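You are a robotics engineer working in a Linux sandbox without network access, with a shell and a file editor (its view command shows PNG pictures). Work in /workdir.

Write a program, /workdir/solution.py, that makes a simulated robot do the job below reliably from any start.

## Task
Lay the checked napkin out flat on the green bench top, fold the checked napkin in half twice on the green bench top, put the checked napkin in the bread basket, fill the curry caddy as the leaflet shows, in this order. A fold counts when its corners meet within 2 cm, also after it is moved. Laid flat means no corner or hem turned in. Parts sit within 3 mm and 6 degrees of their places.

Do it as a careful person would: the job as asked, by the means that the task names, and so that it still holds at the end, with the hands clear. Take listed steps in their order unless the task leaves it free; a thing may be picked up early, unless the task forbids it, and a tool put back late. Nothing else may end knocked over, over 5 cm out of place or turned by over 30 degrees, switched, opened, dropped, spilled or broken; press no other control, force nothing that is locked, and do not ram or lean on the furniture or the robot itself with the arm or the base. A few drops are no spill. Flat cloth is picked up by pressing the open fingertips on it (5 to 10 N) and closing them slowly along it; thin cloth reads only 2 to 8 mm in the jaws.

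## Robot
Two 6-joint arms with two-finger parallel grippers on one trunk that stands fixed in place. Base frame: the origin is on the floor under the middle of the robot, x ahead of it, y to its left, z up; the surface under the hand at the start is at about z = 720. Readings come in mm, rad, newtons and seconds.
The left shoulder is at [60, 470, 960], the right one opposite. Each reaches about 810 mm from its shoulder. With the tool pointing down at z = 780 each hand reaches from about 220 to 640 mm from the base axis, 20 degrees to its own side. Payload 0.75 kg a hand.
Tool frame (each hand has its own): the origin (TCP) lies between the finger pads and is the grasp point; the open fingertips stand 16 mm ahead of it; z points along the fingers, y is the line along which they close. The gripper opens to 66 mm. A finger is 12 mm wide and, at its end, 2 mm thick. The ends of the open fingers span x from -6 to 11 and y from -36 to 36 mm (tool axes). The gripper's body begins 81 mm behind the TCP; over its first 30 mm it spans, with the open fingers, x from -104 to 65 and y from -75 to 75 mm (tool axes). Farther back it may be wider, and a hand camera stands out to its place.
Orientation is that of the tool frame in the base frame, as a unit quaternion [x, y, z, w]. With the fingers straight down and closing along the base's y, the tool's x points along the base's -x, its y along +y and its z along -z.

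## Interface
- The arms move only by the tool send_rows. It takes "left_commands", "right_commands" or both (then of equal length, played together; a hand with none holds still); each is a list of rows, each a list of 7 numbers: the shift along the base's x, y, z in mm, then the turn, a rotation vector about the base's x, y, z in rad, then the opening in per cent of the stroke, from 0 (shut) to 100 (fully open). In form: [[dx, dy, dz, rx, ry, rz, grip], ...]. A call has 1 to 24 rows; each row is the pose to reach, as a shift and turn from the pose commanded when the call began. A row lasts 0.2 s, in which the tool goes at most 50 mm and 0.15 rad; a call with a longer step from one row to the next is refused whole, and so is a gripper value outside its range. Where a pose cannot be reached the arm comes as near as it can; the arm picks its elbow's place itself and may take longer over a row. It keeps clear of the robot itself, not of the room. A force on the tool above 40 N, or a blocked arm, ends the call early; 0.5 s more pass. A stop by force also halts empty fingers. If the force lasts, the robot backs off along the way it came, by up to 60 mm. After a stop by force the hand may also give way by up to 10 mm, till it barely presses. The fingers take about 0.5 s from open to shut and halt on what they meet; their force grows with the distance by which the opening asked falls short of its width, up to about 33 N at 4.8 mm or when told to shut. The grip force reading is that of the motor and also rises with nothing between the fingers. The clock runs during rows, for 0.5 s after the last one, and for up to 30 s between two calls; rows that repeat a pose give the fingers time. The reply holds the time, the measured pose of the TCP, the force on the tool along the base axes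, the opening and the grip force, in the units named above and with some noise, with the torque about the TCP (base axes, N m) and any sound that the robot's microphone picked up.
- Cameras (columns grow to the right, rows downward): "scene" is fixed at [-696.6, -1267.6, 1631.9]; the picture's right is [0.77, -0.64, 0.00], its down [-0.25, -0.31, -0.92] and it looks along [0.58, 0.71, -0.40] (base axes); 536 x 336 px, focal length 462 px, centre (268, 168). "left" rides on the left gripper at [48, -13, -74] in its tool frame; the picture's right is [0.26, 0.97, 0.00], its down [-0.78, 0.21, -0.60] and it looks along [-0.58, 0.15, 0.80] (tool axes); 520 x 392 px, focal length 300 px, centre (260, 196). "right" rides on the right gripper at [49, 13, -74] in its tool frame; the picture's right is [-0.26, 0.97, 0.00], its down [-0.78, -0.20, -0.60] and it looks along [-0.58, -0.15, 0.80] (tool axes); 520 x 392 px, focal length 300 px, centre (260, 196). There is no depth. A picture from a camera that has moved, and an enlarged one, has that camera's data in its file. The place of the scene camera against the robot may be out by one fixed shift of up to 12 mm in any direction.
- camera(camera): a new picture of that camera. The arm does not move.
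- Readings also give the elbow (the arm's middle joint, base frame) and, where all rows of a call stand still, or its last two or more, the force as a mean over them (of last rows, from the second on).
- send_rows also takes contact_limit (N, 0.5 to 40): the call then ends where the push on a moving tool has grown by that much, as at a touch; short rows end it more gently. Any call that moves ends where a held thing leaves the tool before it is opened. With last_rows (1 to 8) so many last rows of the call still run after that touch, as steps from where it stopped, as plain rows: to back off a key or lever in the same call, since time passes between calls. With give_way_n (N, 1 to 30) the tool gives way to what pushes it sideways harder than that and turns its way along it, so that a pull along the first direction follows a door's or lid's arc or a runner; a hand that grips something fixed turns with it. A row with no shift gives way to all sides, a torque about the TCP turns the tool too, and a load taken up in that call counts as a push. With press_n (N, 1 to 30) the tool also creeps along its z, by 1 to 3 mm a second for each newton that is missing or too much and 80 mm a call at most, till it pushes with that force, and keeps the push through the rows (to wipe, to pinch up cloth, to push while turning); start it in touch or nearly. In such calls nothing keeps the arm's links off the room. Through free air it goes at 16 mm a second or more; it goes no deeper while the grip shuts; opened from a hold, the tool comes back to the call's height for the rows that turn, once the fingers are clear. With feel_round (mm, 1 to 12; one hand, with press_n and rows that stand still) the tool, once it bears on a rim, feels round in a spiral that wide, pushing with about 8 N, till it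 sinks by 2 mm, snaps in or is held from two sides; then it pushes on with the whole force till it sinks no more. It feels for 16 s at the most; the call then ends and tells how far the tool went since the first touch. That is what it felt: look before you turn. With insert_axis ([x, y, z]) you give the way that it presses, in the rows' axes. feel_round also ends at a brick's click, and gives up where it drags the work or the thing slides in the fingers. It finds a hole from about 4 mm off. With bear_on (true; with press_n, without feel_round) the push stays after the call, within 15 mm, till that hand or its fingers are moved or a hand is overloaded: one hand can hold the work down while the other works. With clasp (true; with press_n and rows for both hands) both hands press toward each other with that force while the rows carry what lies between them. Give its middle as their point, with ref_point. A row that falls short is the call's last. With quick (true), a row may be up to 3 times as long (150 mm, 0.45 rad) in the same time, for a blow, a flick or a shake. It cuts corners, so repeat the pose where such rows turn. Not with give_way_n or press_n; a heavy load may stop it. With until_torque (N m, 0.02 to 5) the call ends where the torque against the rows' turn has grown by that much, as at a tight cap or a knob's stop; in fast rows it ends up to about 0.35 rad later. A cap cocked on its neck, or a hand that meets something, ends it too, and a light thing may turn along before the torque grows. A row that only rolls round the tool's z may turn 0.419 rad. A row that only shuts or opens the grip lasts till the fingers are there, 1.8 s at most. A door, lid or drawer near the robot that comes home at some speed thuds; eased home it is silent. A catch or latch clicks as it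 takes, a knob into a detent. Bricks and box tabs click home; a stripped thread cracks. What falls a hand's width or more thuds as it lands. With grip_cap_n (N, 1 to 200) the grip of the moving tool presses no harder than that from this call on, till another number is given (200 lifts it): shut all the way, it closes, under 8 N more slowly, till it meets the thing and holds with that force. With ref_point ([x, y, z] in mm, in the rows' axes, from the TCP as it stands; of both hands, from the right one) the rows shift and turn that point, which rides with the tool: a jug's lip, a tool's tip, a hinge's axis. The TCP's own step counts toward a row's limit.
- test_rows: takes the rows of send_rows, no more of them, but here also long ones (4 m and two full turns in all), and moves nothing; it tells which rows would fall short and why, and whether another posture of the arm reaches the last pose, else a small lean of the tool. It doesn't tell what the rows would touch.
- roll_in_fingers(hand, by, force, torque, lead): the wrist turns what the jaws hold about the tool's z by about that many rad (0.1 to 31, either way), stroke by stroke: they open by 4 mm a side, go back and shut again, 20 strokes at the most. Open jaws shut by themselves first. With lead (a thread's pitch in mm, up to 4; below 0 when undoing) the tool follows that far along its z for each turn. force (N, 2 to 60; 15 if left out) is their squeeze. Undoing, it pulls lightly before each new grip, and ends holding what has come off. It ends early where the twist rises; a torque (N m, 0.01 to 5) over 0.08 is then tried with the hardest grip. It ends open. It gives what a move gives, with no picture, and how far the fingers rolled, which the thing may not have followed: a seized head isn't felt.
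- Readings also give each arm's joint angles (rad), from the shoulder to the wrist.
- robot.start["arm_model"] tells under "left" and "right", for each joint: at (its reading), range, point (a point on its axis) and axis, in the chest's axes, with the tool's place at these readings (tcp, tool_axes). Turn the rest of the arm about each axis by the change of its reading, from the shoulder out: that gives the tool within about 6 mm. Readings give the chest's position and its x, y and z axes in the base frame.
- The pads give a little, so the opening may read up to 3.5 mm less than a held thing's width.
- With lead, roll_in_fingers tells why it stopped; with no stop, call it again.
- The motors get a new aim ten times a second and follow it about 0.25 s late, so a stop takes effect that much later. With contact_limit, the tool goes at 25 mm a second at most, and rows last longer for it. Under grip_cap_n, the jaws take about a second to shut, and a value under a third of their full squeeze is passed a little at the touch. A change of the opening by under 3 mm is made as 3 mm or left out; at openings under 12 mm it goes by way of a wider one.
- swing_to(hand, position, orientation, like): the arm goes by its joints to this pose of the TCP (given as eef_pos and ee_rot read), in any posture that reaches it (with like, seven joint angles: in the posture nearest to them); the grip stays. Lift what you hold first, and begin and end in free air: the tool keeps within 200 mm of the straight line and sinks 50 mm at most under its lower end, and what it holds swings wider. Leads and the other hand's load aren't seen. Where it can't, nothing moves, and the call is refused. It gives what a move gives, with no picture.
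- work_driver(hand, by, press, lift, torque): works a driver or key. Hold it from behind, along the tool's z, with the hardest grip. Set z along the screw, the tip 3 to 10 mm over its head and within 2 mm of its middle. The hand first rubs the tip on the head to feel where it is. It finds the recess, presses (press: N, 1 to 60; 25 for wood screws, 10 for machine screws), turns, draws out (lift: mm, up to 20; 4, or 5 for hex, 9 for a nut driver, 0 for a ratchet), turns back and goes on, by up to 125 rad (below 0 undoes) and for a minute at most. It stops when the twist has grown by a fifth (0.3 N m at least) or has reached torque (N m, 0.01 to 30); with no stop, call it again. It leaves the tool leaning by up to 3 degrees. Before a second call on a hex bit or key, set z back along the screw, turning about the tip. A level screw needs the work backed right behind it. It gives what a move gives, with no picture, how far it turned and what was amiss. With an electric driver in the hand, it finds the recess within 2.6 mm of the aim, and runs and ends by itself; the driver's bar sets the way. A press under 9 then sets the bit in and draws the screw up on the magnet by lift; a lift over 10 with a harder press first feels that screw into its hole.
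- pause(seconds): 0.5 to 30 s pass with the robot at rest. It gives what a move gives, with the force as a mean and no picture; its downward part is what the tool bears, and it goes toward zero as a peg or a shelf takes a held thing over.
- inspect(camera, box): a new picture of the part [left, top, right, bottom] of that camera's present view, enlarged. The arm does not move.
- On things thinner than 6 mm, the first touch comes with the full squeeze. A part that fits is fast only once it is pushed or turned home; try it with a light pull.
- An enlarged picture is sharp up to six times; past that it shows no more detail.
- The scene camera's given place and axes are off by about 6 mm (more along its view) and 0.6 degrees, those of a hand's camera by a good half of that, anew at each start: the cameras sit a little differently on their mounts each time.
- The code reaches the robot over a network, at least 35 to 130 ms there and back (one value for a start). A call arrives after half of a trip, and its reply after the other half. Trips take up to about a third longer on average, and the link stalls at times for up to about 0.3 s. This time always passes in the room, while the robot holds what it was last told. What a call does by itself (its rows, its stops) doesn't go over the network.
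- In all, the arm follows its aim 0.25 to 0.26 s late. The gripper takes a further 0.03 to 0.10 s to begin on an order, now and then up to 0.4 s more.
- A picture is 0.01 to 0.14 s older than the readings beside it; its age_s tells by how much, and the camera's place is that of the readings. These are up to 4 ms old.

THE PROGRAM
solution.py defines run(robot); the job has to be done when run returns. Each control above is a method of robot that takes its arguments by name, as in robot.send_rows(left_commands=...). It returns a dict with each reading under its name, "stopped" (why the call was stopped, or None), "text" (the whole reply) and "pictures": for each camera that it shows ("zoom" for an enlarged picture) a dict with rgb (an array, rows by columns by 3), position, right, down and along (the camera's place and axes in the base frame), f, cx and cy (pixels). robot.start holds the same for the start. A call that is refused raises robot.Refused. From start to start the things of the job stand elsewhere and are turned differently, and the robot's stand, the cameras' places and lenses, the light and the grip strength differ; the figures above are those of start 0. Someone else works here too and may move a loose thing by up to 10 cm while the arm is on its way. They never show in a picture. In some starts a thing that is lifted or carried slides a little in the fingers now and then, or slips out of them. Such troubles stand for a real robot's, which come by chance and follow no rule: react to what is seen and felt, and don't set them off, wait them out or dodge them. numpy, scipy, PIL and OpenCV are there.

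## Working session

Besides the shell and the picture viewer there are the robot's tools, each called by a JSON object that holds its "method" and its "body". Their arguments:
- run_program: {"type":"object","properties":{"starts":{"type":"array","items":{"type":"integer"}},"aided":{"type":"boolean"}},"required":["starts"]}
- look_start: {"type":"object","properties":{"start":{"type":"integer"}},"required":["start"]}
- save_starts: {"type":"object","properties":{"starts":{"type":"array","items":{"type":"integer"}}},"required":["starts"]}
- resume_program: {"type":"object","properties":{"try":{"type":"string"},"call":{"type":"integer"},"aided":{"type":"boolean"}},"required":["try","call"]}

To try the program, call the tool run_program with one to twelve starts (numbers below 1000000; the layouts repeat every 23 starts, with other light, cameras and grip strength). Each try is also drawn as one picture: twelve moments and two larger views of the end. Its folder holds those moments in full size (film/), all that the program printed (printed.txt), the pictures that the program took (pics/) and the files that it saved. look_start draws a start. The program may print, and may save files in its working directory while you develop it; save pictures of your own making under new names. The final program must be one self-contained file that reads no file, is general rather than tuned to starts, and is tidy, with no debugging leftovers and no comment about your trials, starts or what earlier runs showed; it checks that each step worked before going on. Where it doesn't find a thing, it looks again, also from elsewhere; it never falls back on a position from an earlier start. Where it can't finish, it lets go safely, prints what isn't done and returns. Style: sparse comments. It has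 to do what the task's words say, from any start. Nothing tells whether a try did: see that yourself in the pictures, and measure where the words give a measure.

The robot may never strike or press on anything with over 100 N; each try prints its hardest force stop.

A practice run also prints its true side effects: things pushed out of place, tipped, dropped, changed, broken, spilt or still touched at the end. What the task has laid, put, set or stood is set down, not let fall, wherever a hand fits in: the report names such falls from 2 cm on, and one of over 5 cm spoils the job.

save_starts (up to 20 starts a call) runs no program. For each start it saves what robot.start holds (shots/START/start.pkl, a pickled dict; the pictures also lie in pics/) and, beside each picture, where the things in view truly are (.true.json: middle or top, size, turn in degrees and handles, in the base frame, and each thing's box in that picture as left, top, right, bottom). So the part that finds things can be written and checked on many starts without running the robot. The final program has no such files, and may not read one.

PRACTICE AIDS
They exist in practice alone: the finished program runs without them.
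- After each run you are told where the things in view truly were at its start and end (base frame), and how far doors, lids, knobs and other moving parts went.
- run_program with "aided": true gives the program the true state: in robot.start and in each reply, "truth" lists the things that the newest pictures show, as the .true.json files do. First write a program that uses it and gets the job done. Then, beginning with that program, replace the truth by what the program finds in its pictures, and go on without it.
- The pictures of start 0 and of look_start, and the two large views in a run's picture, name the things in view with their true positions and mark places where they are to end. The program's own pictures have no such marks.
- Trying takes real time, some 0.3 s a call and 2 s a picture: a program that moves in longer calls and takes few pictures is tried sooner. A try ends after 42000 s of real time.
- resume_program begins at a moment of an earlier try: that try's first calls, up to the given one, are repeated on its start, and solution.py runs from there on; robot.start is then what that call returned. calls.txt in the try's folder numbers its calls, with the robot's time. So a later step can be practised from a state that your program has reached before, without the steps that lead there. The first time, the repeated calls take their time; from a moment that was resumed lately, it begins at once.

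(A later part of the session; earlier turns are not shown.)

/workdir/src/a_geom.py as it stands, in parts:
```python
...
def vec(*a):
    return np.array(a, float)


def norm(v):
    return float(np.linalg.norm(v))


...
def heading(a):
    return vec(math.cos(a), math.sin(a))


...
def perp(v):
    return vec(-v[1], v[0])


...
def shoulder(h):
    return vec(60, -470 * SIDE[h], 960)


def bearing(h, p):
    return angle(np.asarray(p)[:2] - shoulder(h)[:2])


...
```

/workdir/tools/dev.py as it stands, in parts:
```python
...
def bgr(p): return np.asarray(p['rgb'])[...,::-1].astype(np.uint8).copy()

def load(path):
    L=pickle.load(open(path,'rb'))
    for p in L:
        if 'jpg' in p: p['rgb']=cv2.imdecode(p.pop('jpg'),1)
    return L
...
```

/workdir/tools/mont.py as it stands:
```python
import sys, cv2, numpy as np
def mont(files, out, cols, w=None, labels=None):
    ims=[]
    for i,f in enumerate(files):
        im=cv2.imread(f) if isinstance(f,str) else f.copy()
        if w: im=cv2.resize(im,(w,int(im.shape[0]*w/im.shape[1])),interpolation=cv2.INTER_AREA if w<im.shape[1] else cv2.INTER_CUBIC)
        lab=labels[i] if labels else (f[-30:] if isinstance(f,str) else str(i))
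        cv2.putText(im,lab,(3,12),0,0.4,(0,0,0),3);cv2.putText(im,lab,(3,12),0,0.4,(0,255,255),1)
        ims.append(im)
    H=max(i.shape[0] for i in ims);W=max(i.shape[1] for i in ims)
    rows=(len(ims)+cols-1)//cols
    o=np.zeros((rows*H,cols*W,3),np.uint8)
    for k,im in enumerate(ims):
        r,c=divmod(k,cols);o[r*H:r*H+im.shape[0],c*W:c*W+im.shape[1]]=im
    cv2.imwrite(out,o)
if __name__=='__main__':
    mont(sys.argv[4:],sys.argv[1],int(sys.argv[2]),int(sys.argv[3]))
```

View /workdir/view/a.png

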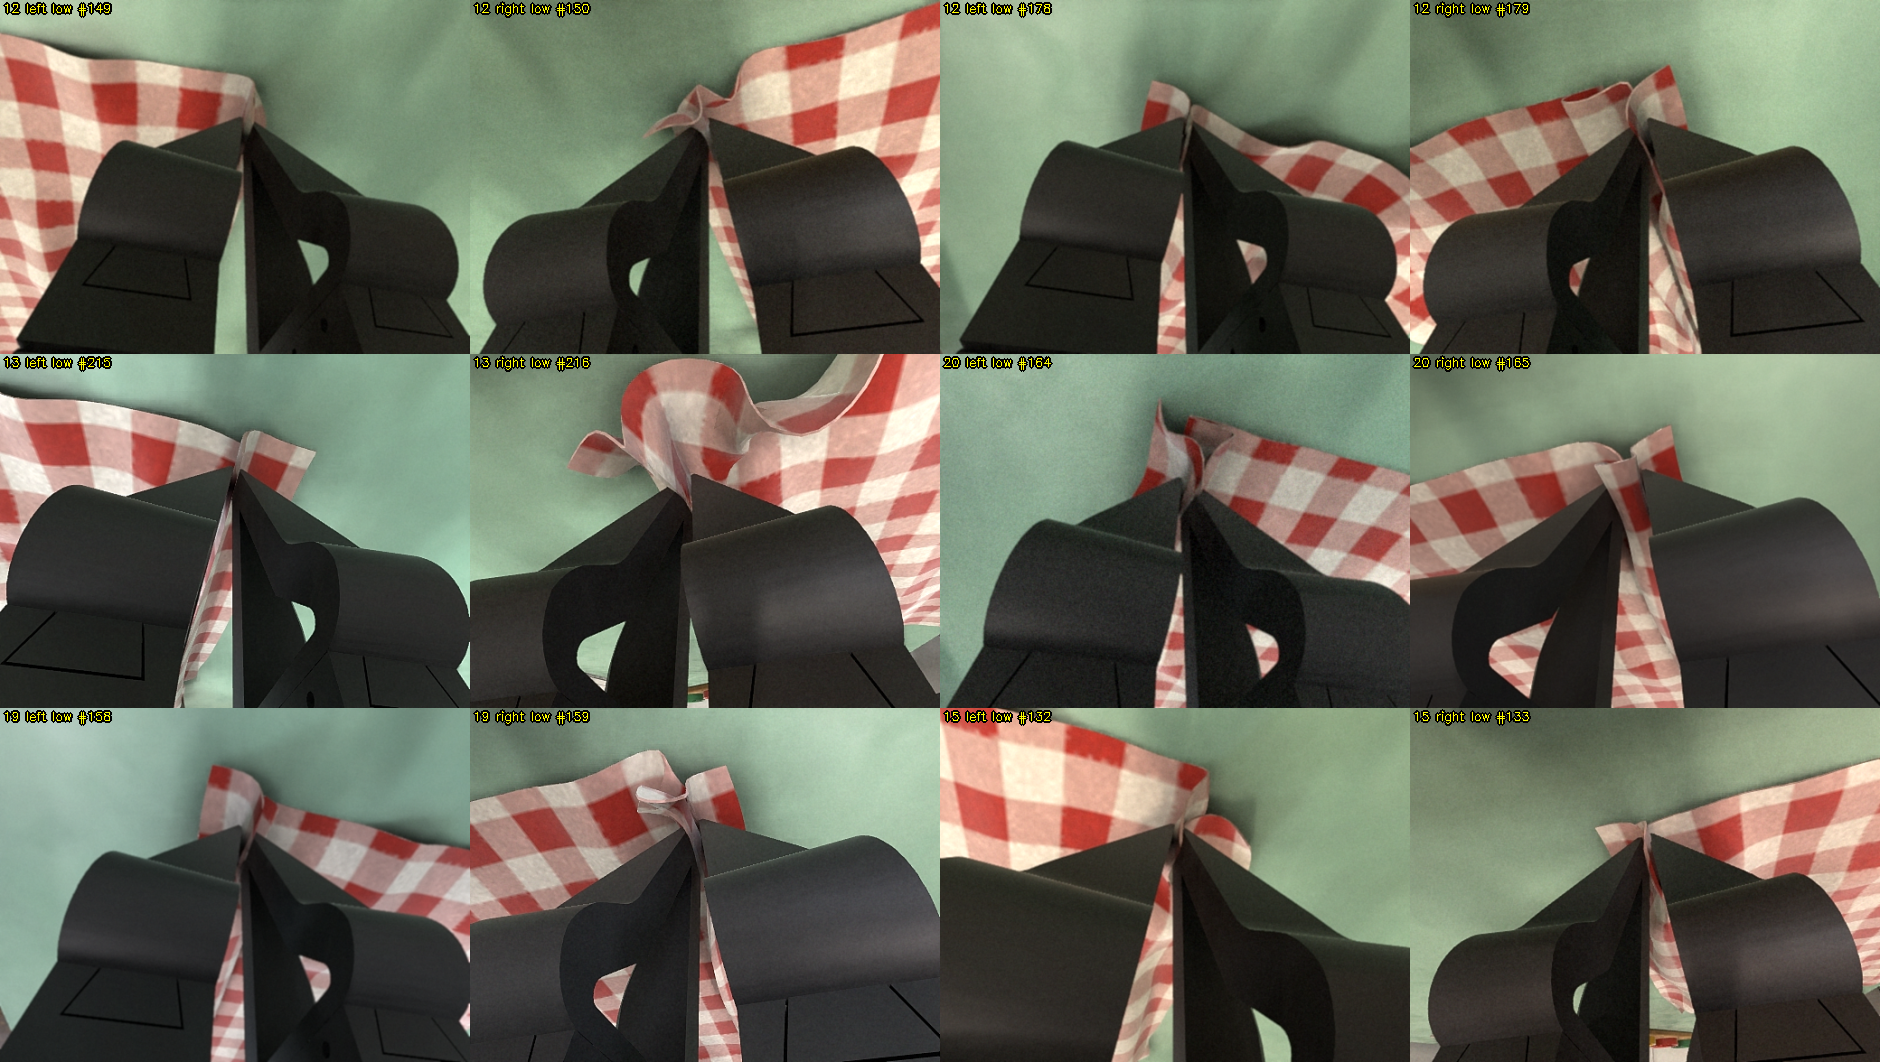

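```bash
cd /workdir && python3 - <<'E'
import sys,re; sys.path.insert(0,'tools')
from dev import *
ims=[];lab=[]
for p in load(f'runs/020_start12/log.pkl'):
    if p['n']>189 and p['tag'] in('up','hang2','end','low','near') or p['n'] in(210,227):
        im=bgr(p); ims.append(cv2.resize(np.clip(im*(100./im[...,1].mean()),0,255).astype(np.uint8),(520,392))); lab.append(f"{p['cam']} {p['tag']} #{p['n']}")
mont(ims,'view/a.png',4,440,lab)
import collections
E_=collections.defaultdict(list)
for s in (3,12,13,14,15,16,17,18,19,20,21,22):
    L=open(f'runs/020_start{s}/log.txt').read().split('\n')
    for a,b in zip(L,L[1:]+['']):
        if a.strip().startswith('touch') and ' pinch ' in b or a.strip().startswith('touch') and 0:
            sp={h:vec(*map(float,m.split())) for h,m in re.findall(r'(left|right):\(\[([^\]]*)\]',b)}
            for h,m in re.findall(r' ([lr]) \[([^\]]*)\]',a):
                h={'l':'left','r':'right'}[h]; t=vec(*map(float,m.split()))
                if h in sp: u=heading(bearing(h,sp[h])); E_[h].append([norm(sp[h]-shoulder(h)[:2]),(t[:2]-sp[h])@u,(t[:2]-sp[h])@perp(u),t[2]])
for h,v in E_.items():
    v=np.array(v); print(h,len(v),v.mean(0),v.std(0))
E
grep -E "NAP|fold|stow|seen" runs/020_start12/log.txt | tail -13 | cut -c1-170
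```

```text
left 61 [512.57   3.81   1.63   2.13] [63.33  2.5   2.56  2.93]
right 61 [533.22   5.47  -0.75   4.58] [60.74  2.24  2.67  2.3 ]
  lay_folded #202-206 t=308 (_ [335.  20.] 0.00 -1) -> None
 first_fold #189-206 t=308 (Cloth(0.95)) -> None
NAP look #210 [[430, -171, 1], [478, -156, 16], [469, 166, 1], [465, 164, 1]] 0.51 top 19.0 sides [52, 322, 4, 336] diag 339 320
     seen [[296, -149], [477, -156], [484, 171], [319, 180]] box [186.  342.9] gaps [ 8.9 14.9 19.8  8.7]
NAP up #218 [[431, -163, 1], [476, -144, 15], [466, 144, 1], [463, 158, 1]] 0.46 top 34.0 sides [50, 288, 14, 322] diag 308 302
NAP hang2 #220 [[383, -105, 1], [431, -37, 19], [469, 26, 15], [397, 131, 1]] 0.2 top 187.0 sides [85, 73, 128, 236] diag 157 172
  lay_folded #220-224 t=332 (_ [395. -95.] -1.57 1) -> None
 second_fold #210-224 t=332 (Cloth(0.52)) -> None
NAP look #227 [[375, -89, 1], [458, -6, 0], [482, 43, 1], [358, 121, 1]] 0.26 top 48.0 sides [117, 54, 146, 210] diag 169 161
     seen [[296, -22], [422, -116], [494, 46], [356, 128]] box [197.2 202.3] gaps [59.2 20.5 22.4 19.7]
NAP up #236 [[364, -101, 1], [458, -23, 1], [469, 17, 1], [333, 108, 1]] 0.25 top 48.0 sides [122, 41, 163, 211] diag 157 181
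 stow #227-243 t=364 (Cloth(0.27)) -> None
NAP end #245 [[362, -202, 1], [487, -189, 12], [373, -180, 33], [317, -240, 7]] 0.24 top 55.0 sides [126, 116, 86, 59] diag 40 177
```

View /workdir/view/a.png

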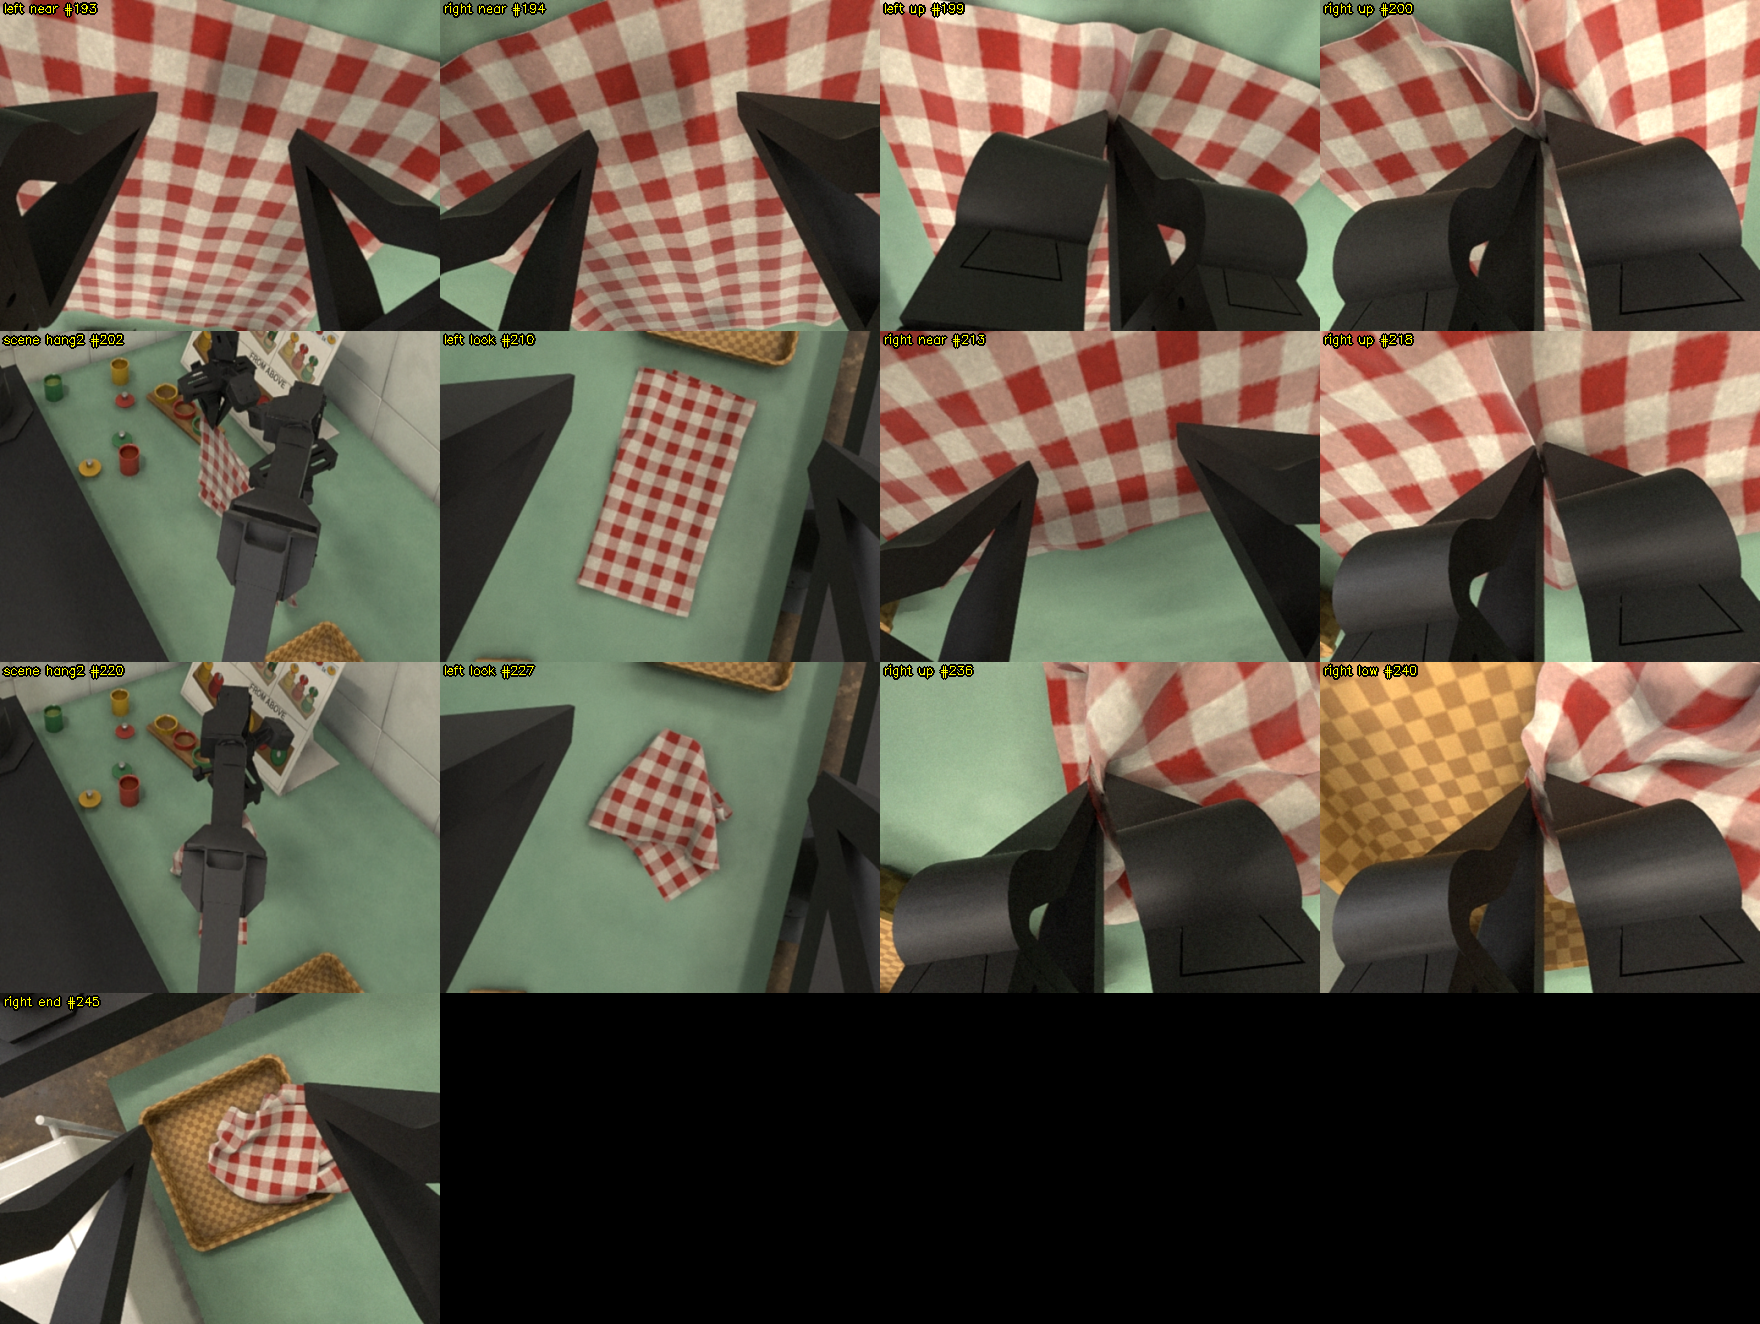

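```bash
cd /workdir && wc -l src/*.py exp/*.py
```

```text
   132 src/a_geom.py
   370 src/b_view.py
   190 src/c_rig.py
   148 src/core0.py
   113 src/d_bench.py
    98 src/e_cloth.py
   221 src/f_parts.py
    79 src/g_basket.py
   361 src/h_napkin.py
    28 src/z_main.py
   102 exp/common.py
    18 exp/e1.py
    26 exp/e2.py
    21 exp/e3.py
    63 exp/e4.py
   117 exp/e5.py
    38 exp/e6.py
    13 exp/e7.py
    15 exp/e8.py
    15 exp/e9.py
   125 exp/lib5.py
     8 exp/m1.py
     7 exp/t1.py
    18 exp/t2.py
    27 exp/t3.py
    36 exp/t4.py
    87 exp/trace.py
  2476 total
```

```bash
cd /workdir && cat src/h_napkin.py
```

```text
# ---------------------------------------------------------------- handling the napkin

# how much cloth stands in the jaws on each side of a pinch
RIDGE = 21.0
# how far the open fingers draw a hem after laying it, and how far from the napkin's middle they come down
DRAW = 55.0
LAY_END = NAPKIN / 2 - HEM_INSET - RIDGE - DRAW
LEANS = sorted(np.arange(-0.3, 0.56, 0.05), key=abs)


class Slipped(Exception):
    pass


def cloth_pose(h, xy, height, facing, lean=0.0, tilt=0.0):
    """Jaws closing along `facing`; tilt swings the tips that way, lean swings them toward the other hand."""
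    return above(xy, height), rz(facing) @ ry(-tilt) @ tool(SIDE[h] * math.pi / 2, lean)


def leans_for(spots):
    """The least leans at which the hands reach their spots (xy, facing) and stay clear of each other."""
    def fits(h, lean):
        return all(can_reach(h, *cloth_pose(h, spots[h][0], z, spots[h][1], lean), 0.15) for z in (0, 70))

    leans = {h: next((a for a in LEANS if fits(h, a)), None) for h in spots}
    if None in leans.values():
        return None
    while len(spots) == 2 and hands_apart(*[cloth_pose(h, spots[h][0], 0, spots[h][1], leans[h]) for h in HANDS]) < 22:
        free = [h for h in HANDS if leans[h] < 0.53 and fits(h, leans[h] + 0.05)]
        if not free:
            return None
        leans[min(free, key=leans.get)] += 0.05
    return leans


class Hold:
    """The hands that hold the napkin, side by side and moved as one."""

    def __init__(self, rig, leans, gap=0.0):
        self.rig, self.leans, self.gap = rig, leans, gap

    def poses(self, middle, height, facing=0.0, tilt=0.0):
        out = {}
        for h, lean in self.leans.items():
            xy = middle - SIDE[h] * perp(heading(facing)) * self.gap / 2
            changes = sorted(itertools.product(np.arange(-0.8, 0.81, 0.05), np.arange(0, 0.6, 0.1)),
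                             key=lambda c: abs(c[0] - tilt) + 2 * c[1])
            poses = (cloth_pose(h, xy, height, facing, lean + more, a) for a, more in [(tilt, 0)] + changes)
            out[h] = next((p for p in poses if can_reach(h, *p, 0.12)), cloth_pose(h, xy, height, facing, lean, tilt))
        return out

    def check(self):
        if min(self.rig.opening(h) for h in self.leans) < 0.7:
            raise Slipped

    def carry(self, *stops, **options):
        """Goes through stops of (middle, height, facing, tilt)."""
        poses = [self.poses(*stop) for stop in stops]
        arrived = self.rig.move({h: [p[h] for p in poses] for h in self.leans}, **options)
        self.check()
        return arrived

    def span(self):
        return norm(self.rig.pose("left")[0] - self.rig.pose("right")[0])

    def stretch(self, stop, most):
        """Draws the hands apart till the cloth between them is taut."""
        self.gap += 8
        self.carry(stop)
        if self.span() > self.gap - 6 and self.gap < most:
            self.gap = most
            self.carry(stop, step=5, contact_limit=5)
        self.gap = self.span() - 4


class Napkin:
    def __init__(self, rig, bench, parts, basket):
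        self.rig, self.bench, self.parts, self.basket = rig, bench, parts, basket
        self.work = bench.work
        self.chance = np.random.default_rng(0)
        self.laid_toward = 0

    def look(self, xy=None):
        """Sees the napkin from above, from more than one place if a finger hides part of it."""
        rig, bench = self.rig, self.bench
        xy = self.work if xy is None else xy
        rig.rise(HANDS, 100)
        views, cloth = [], None
        for shift in ((0, 0), (0, 200), (0, -150)):
            aim = xy + shift if cloth is None or not cloth.found else (cloth.hidden + cloth.middle) / 2
            goals = {"left": viewpoint("left", aim, 590, (1.6, 1.3)), "right": HOME["right"]}
            if not rig.swing(goals):
                rig.home()
                rig.swing(goals)
            whole = rig.look("left")
            bench.note(whole)
            views += [rig.look("left", [80, 75, 400, 316]), whole]
            cloth = Cloth(views, bench)
            if cloth.found and cloth.hidden is None:
                break
        if not cloth.found:
            raise Failed("the napkin was not found")
        bench.cloth = cloth
        return cloth

    def pinch(self, spots, leans):
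        """Presses the open fingertips on the cloth at each spot (xy, facing), closes them slowly and lifts."""
        rig = self.rig

        def at(height, apart=0.0):
            middle = np.mean([s[0] for s in spots.values()], 0)
            return {h: (*cloth_pose(h, xy + unit(xy - middle) * apart, height, facing, leans[h]), PINCH)
                    for h, (xy, facing) in spots.items()}

        ready = {h: p if can_reach(h, *p[:2]) else at(90)[h] for h, p in at(110, 35).items()}
        if not rig.swing(ready):
            rig.home()
            rig.swing(ready)
        rig.move({h: [at(60)[h], at(35)[h]] for h in spots})
        rig.move({h: [at(16)[h], at(7)[h], at(3)[h]] for h in spots})
        rig.touch(spots, 7)
        closing = [[0.0] * 6 + [w * 100 / STROKE] for w in (50, 38, 26, 14, 0)]
        for _ in range(2):
            if rig.send({h: closing for h in spots}, press_n=7, grip_cap_n=200, **DOWN):
                break
            closing = closing[-1:]
        rig.move({h: [(*at(40)[h][:2], 0)] for h in spots}, step=20)
        if min(rig.opening(h) for h in spots) < 0.7:
            raise Slipped

    def drop(self):
        """Lowers whatever cloth the hands still hold and lets it go."""
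        rig = self.rig
        holding = [h for h in HANDS if rig.grip[h] < 10 and rig.opening(h) > 0.7]
        if holding:
            poses = {h: rig.pose(h) for h in HANDS}
            rig.move({h: [(above(p, 12 if h in holding else max(p[2] - BENCH - 400, 60)), r)]
                      for h, (p, r) in poses.items() if rig.grip[h] < 10}, step=30)
        rig.set_grip({h: max(rig.grip[h], 45) for h in HANDS})

    # ------------------------------------------------------------ making room

    def in_the_way(self, cloth):
        parts = self.bench.parts
        return [k for k in LOOSE if k in parts and
                (box_distance(parts[k], np.r_[self.work, 0], NAPKIN / 2) < 65 or cloth.distance(parts[k]) < 45)]

    def pull(self, cloth, goal):
        """Draws the napkin along the bench by its middle."""
        xy = GRID.reshape(-1, 2)[np.argmax(np.minimum(cloth.depth, 50) - 0.1 * np.linalg.norm(GRID - goal, axis=2))]
        goal = xy + goal - cloth.middle
        h = "left" if xy[1] + goal[1] > 0 else "right"
        facing = bearing(h, xy) - SIDE[h] * math.pi / 2
        leans = leans_for({h: (xy, facing)})
        if leans is None:
            raise Failed("the napkin is out of reach")
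        try:
            self.pinch({h: (xy, facing)}, leans)
            Hold(self.rig, leans).carry((goal, 35, facing), step=25)
        except Slipped:
            pass
        self.drop()

    def make_room(self, cloth):
        """Clears the work place of pots and lids, first drawing the napkin off any that it touches or hides."""
        parts = self.bench.parts
        for turn in range(5):
            missing = [k for k in LOOSE if k not in parts]
            touching = [parts[k] for k in LOOSE if k in parts and cloth.distance(parts[k]) < 33]
            if (missing or touching) and turn < 2:
                away = unit(cloth.middle - np.mean(touching, 0)) if touching else vec(0.4, -0.9)
                self.pull(cloth, np.clip(cloth.middle + 90 * away, self.work - 60, self.work + 60))
            elif self.in_the_way(cloth):
                self.rig.home(["right"])
                for key in self.in_the_way(cloth):
                    self.parts.move_aside(key)
            else:
                break
            cloth = self.look()
        return cloth

    # ------------------------------------------------------------ laying it flat

    def has_headroom(self, spots, leans):
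        return all(self.bench.headroom(h, *cloth_pose(h, xy, 0, facing, leans[h])) > 8 for h, (xy, facing) in spots.items())

    def hem_spots(self, cloth, laid_toward, whim):
        """Two spots to lift the napkin by: far apart on one hem, with little cloth outside the line between them."""
        edge, inward, flat, hem = cloth.holds()
        spot = edge + HEM_INSET * inward
        i, j = [k.ravel() for k in np.indices((len(edge),) * 2)]
        line = spot[i] - spot[j]
        gap = np.linalg.norm(line, axis=1)
        keep = (gap > 115) & (gap < 330) & (line[:, 1] > -0.4 * gap)
        i, j, gap, ahead = i[keep], j[keep], gap[keep], line[keep, ::-1] * vec(1, -1) / gap[keep, None]
        square = [(inward[k] * ahead).sum(1) for k in (i, j)]
        keep = (square[0] * square[1] > 0) & (np.minimum(abs(square[0]), abs(square[1])) > 0.45)
        i, j, gap, ahead, out = i[keep], j[keep], gap[keep], ahead[keep], -np.sign(square[0][keep])
        points = cloth.points[::1 + len(cloth.points) // 250]
        outside = ((points @ ahead.T - (spot[i] * ahead).sum(1)) * out > HEM_INSET + 6).mean(0)
        worth = (0.3 + hem + 0.2 * flat) * np.exp(whim * np.cos(np.arctan2(*inward.T) + self.chance.uniform(0, 7)))
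        score = gap ** 1.5 * np.sqrt(worth[i] * worth[j] * abs(square[0] * square[1])[keep]) * (1 - 3 * outside)
        score *= 1 - 0.35 * (ahead[:, 0] * out * laid_toward > 0.7)
        failed = set()
        for k in np.argsort(-score):
            spots = {h: (spot[n], angle(-inward[n] * out[k])) for h, n in zip(HANDS, (i[k], j[k]))}
            tried = [("left", i[k], out[k]), ("right", j[k], out[k]), (i[k] // 3, j[k] // 3)]
            if score[k] < 0 or len(failed) > 400:
                break
            if failed.intersection(tried):
                continue
            alone = [t for t in tried[:2] if not leans_for({t[0]: spots[t[0]]})]
            leans = None if alone else leans_for(spots)
            if leans and self.has_headroom(spots, leans):
                return spots, leans, out[k]
            failed.update(alone or tried[2:])
        return None

    def lobe_spots(self, cloth):
        """Two spots on opposite sides of a heap, across its narrowest part that both hands can get at."""
        options = []
        for facing in np.arange(-1.5, 1.51, 0.15):
            ahead = heading(facing)
            inner = cloth.points[(cloth.distance(cloth.points) < -16) & (cloth.distance(cloth.points + 30 * ahead) < -5)
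                                 & (cloth.distance(cloth.points - 30 * ahead) < -5)]
            if len(inner):
                out, aside = (inner - cloth.middle) @ perp(ahead), abs((inner - cloth.middle) @ ahead)
                left, right = inner[np.argmax(out - 0.5 * aside)], inner[np.argmax(-out - 0.5 * aside)]
                options.append((np.ptp(cloth.outline @ perp(ahead)), len(options), left, right))
        for *_, left, right in sorted(options):
            facing = angle(-perp(left - right))
            spots = {"left": (left, facing), "right": (right, facing)}
            leans = norm(left - right) > 110 and leans_for(spots)
            if leans and self.has_headroom(spots, leans):
                return spots, leans
        return None

    def widen(self, spots, leans):
        """Draws two opposite sides of a heap apart, close over the bench."""
        self.pinch(spots, leans)
        hold, facing = Hold(self.rig, leans, norm(spots["left"][0] - spots["right"][0])), spots["left"][1]
        facing = np.clip(facing, -0.8, 0.8)
        hold.carry((self.work, 40, facing), step=25)
        hold.stretch((self.work, 40, facing), min(280 / math.cos(facing), 360))
        self.drop()

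    def spread(self, spots, leans, way):
        """Lifts the napkin by two spots, lets it hang taut and lays it down ahead (way 1) or toward the robot."""
        self.pinch(spots, leans)
        left, right = spots["left"][0], spots["right"][0]
        middle, facing = (left + right) / 2, angle(-perp(left - right))
        hold = Hold(self.rig, leans, norm(left - right))
        hang = vec(350, self.work[1])
        hold.carry(*[(middle + (hang - middle) * t, z, facing * (1 - t))
                     for t, z in ((0.12, 85), (0.35, 150), (0.7, 240), (0.9, 300), (1, 330))], step=36)
        hold.stretch((hang, 330), 330)
        self.shake(hold, hang)
        ahead = vec(way, 0)
        end = vec(max(self.work[0], 412) if way > 0 else self.work[0], self.work[1]) + ahead * LAY_END
        farthest = end + ahead * (DRAW + 35) if way > 0 else hang
        hold.leans = leans_for({h: (p[0][:2], 0.0) for h, p in hold.poses(farthest, 0).items()}) or leans
        first = end - ahead * (min(250.0, end[0] - 222) if way > 0 else 250.0)
        hold.carry((first, 305), step=32)
        hold.carry((first + ahead * 14, 268), (first + ahead * 60, 222), (end - ahead * 5, 75), (end + ahead * 25, 54), step=26)
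        hold.carry((end, 6), step=12)
        self.smooth_out(HANDS, ahead, DRAW)

    def shake(self, hold, hang):
        for _ in range(2):
            hold.carry(*[(hang + (x, 0), 330) for x in (45, -45, 45, -45, 0, 0)], step=100, quick=True)

    def smooth_out(self, hands, ahead, draw):
        """Opens the fingers while they press, which lays out the pinched ridge, and draws the slack after them."""
        self.rig.touch(hands, 5, 5)
        steps = [(w / 2 + draw * t, w) for w, t in ((14, 0), (28, 0.1), (42, 0.2), (54, 0.3), (54, 0.55), (54, 0.8), (54, 1))]
        self.rig.send({h: [[*(ahead * d), 0, 0, 0, 0, w * 100 / STROKE] for d, w in steps] for h in hands}, press_n=5, **DOWN)

    def unfold(self, cloth, turn):
        if self.in_the_way(cloth):
            cloth = self.make_room(cloth)
        heaped = cloth.area < 0.42 and self.widenings > 0
        plan = self.lobe_spots(cloth) if heaped else self.hem_spots(cloth, self.laid_toward, min(0.08 * turn, 0.5))
        if not plan:
            self.pull(cloth, self.work)
        elif heaped:
            self.widenings -= 1
            self.widen(*plan)
        else:
            self.spread(*plan)
            self.laid_toward = plan[2]

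    # ------------------------------------------------------------ folding

    def lay_folded(self, hold, end, facing, way):
        """Lays down the halves that hang from the jaws, drawing the fold along `way` to its end, and lets go."""
        rig, back = self.rig, -way * heading(facing)
        hold.carry((end + back * 165, 162, facing, -0.1 * way), step=26)
        hold.carry(*[(end + back * d, z, facing, -tilt * way) for d, z, tilt in
                     ((150, 148, 0.15), (115, 122, 0.2), (22, 32, 0.35), (0, 12, 0.4))], step=20)
        rig.set_grip({h: 22 for h in hold.leans})
        poses = {h: rig.pose(h) for h in hold.leans}
        rig.move({h: [(p - 28 * r[:, 2], r), (p - 28 * r[:, 2] + 70 * UP, r)] for h, (p, r) in poses.items()}, step=22)

    def take(self, spots, gap=0.0):
        leans = leans_for(spots)
        if leans is None:
            raise Slipped
        self.pinch(spots, leans)
        return Hold(self.rig, leans, gap)

    def first_fold(self, cloth):
        """Lifts the napkin along its middle line, so that the halves hang together, and lays it down."""
        middle, facing, gap = cloth.corners().mean(0), wrap(cloth.turn(), math.pi / 2), 240.0
        hold = self.take({h: (middle - SIDE[h] * perp(heading(facing)) * gap / 2, facing) for h in HANDS}, gap)
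        end = vec(max(335, self.bench.front + 60), self.work[1])
        hold.carry((middle, 110, facing), (middle, 175, facing), ((middle + end + vec(165, 0)) / 2, 175, facing / 2), step=24)
        self.lay_folded(hold, end, 0.0, -1)

    def second_fold(self, cloth):
        middle, facing = cloth.corners().mean(0), wrap(cloth.turn() + math.pi / 2, math.pi) - math.pi / 2
        hold = self.take({"right": (middle, facing)})
        hold.carry((middle, 110, facing), (middle, 175, facing), step=24)
        self.lay_folded(hold, vec(self.work[0], self.work[1] - 115), -math.pi / 2, 1)

    def fold_twice(self, cloth):
        was_flat = False
        for turn in range(20):
            was_flat = was_flat or cloth.is_flat()
            try:
                if cloth.is_flat():
                    self.first_fold(cloth)
                elif was_flat and cloth.is_folded(NAPKIN):
                    self.second_fold(cloth)
                elif was_flat and cloth.is_folded(NAPKIN / 2):
                    return cloth
                else:
                    self.unfold(cloth, turn)
            except Slipped:
                self.drop()
            cloth = self.look()
        raise Failed("the napkin is not folded" if was_flat else "the napkin does not lie flat")

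    def stow(self, cloth):
        """Takes the folded napkin near its second fold and lays it in the basket."""
        rig, basket = self.rig, self.basket.find()
        facing = wrap(cloth.turn(), math.pi / 2) - math.pi / 2
        out = heading(facing)
        middle = cloth.corners().mean(0)
        xy = middle + out * ((cloth.outline - middle) @ out).max() - out * HEM_INSET
        hold = self.take({"right": (xy, facing)})
        hold.carry((xy - 30 * out, 85, facing), (xy - 70 * out, 140, facing), (xy - 70 * out, 175, facing), step=22)
        facing = wrap(basket[2], math.pi / 2) - math.pi / 2
        ahead = heading(facing)
        end = basket[:2] + ahead * (NAPKIN / 4 - HEM_INSET - RIDGE - 4)
        hold.leans = leans_for({"right": (end, facing)}) or hold.leans
        hold.carry((end - ahead * 95, 175, facing), step=22)
        hold.carry(*[(end - ahead * d, z, facing) for d, z in ((95, 125), (80, 100), (15, 38), (0, 12))], step=18)
        self.smooth_out(["right"], ahead, 8)
        rig.rise(["right"], 125)
```

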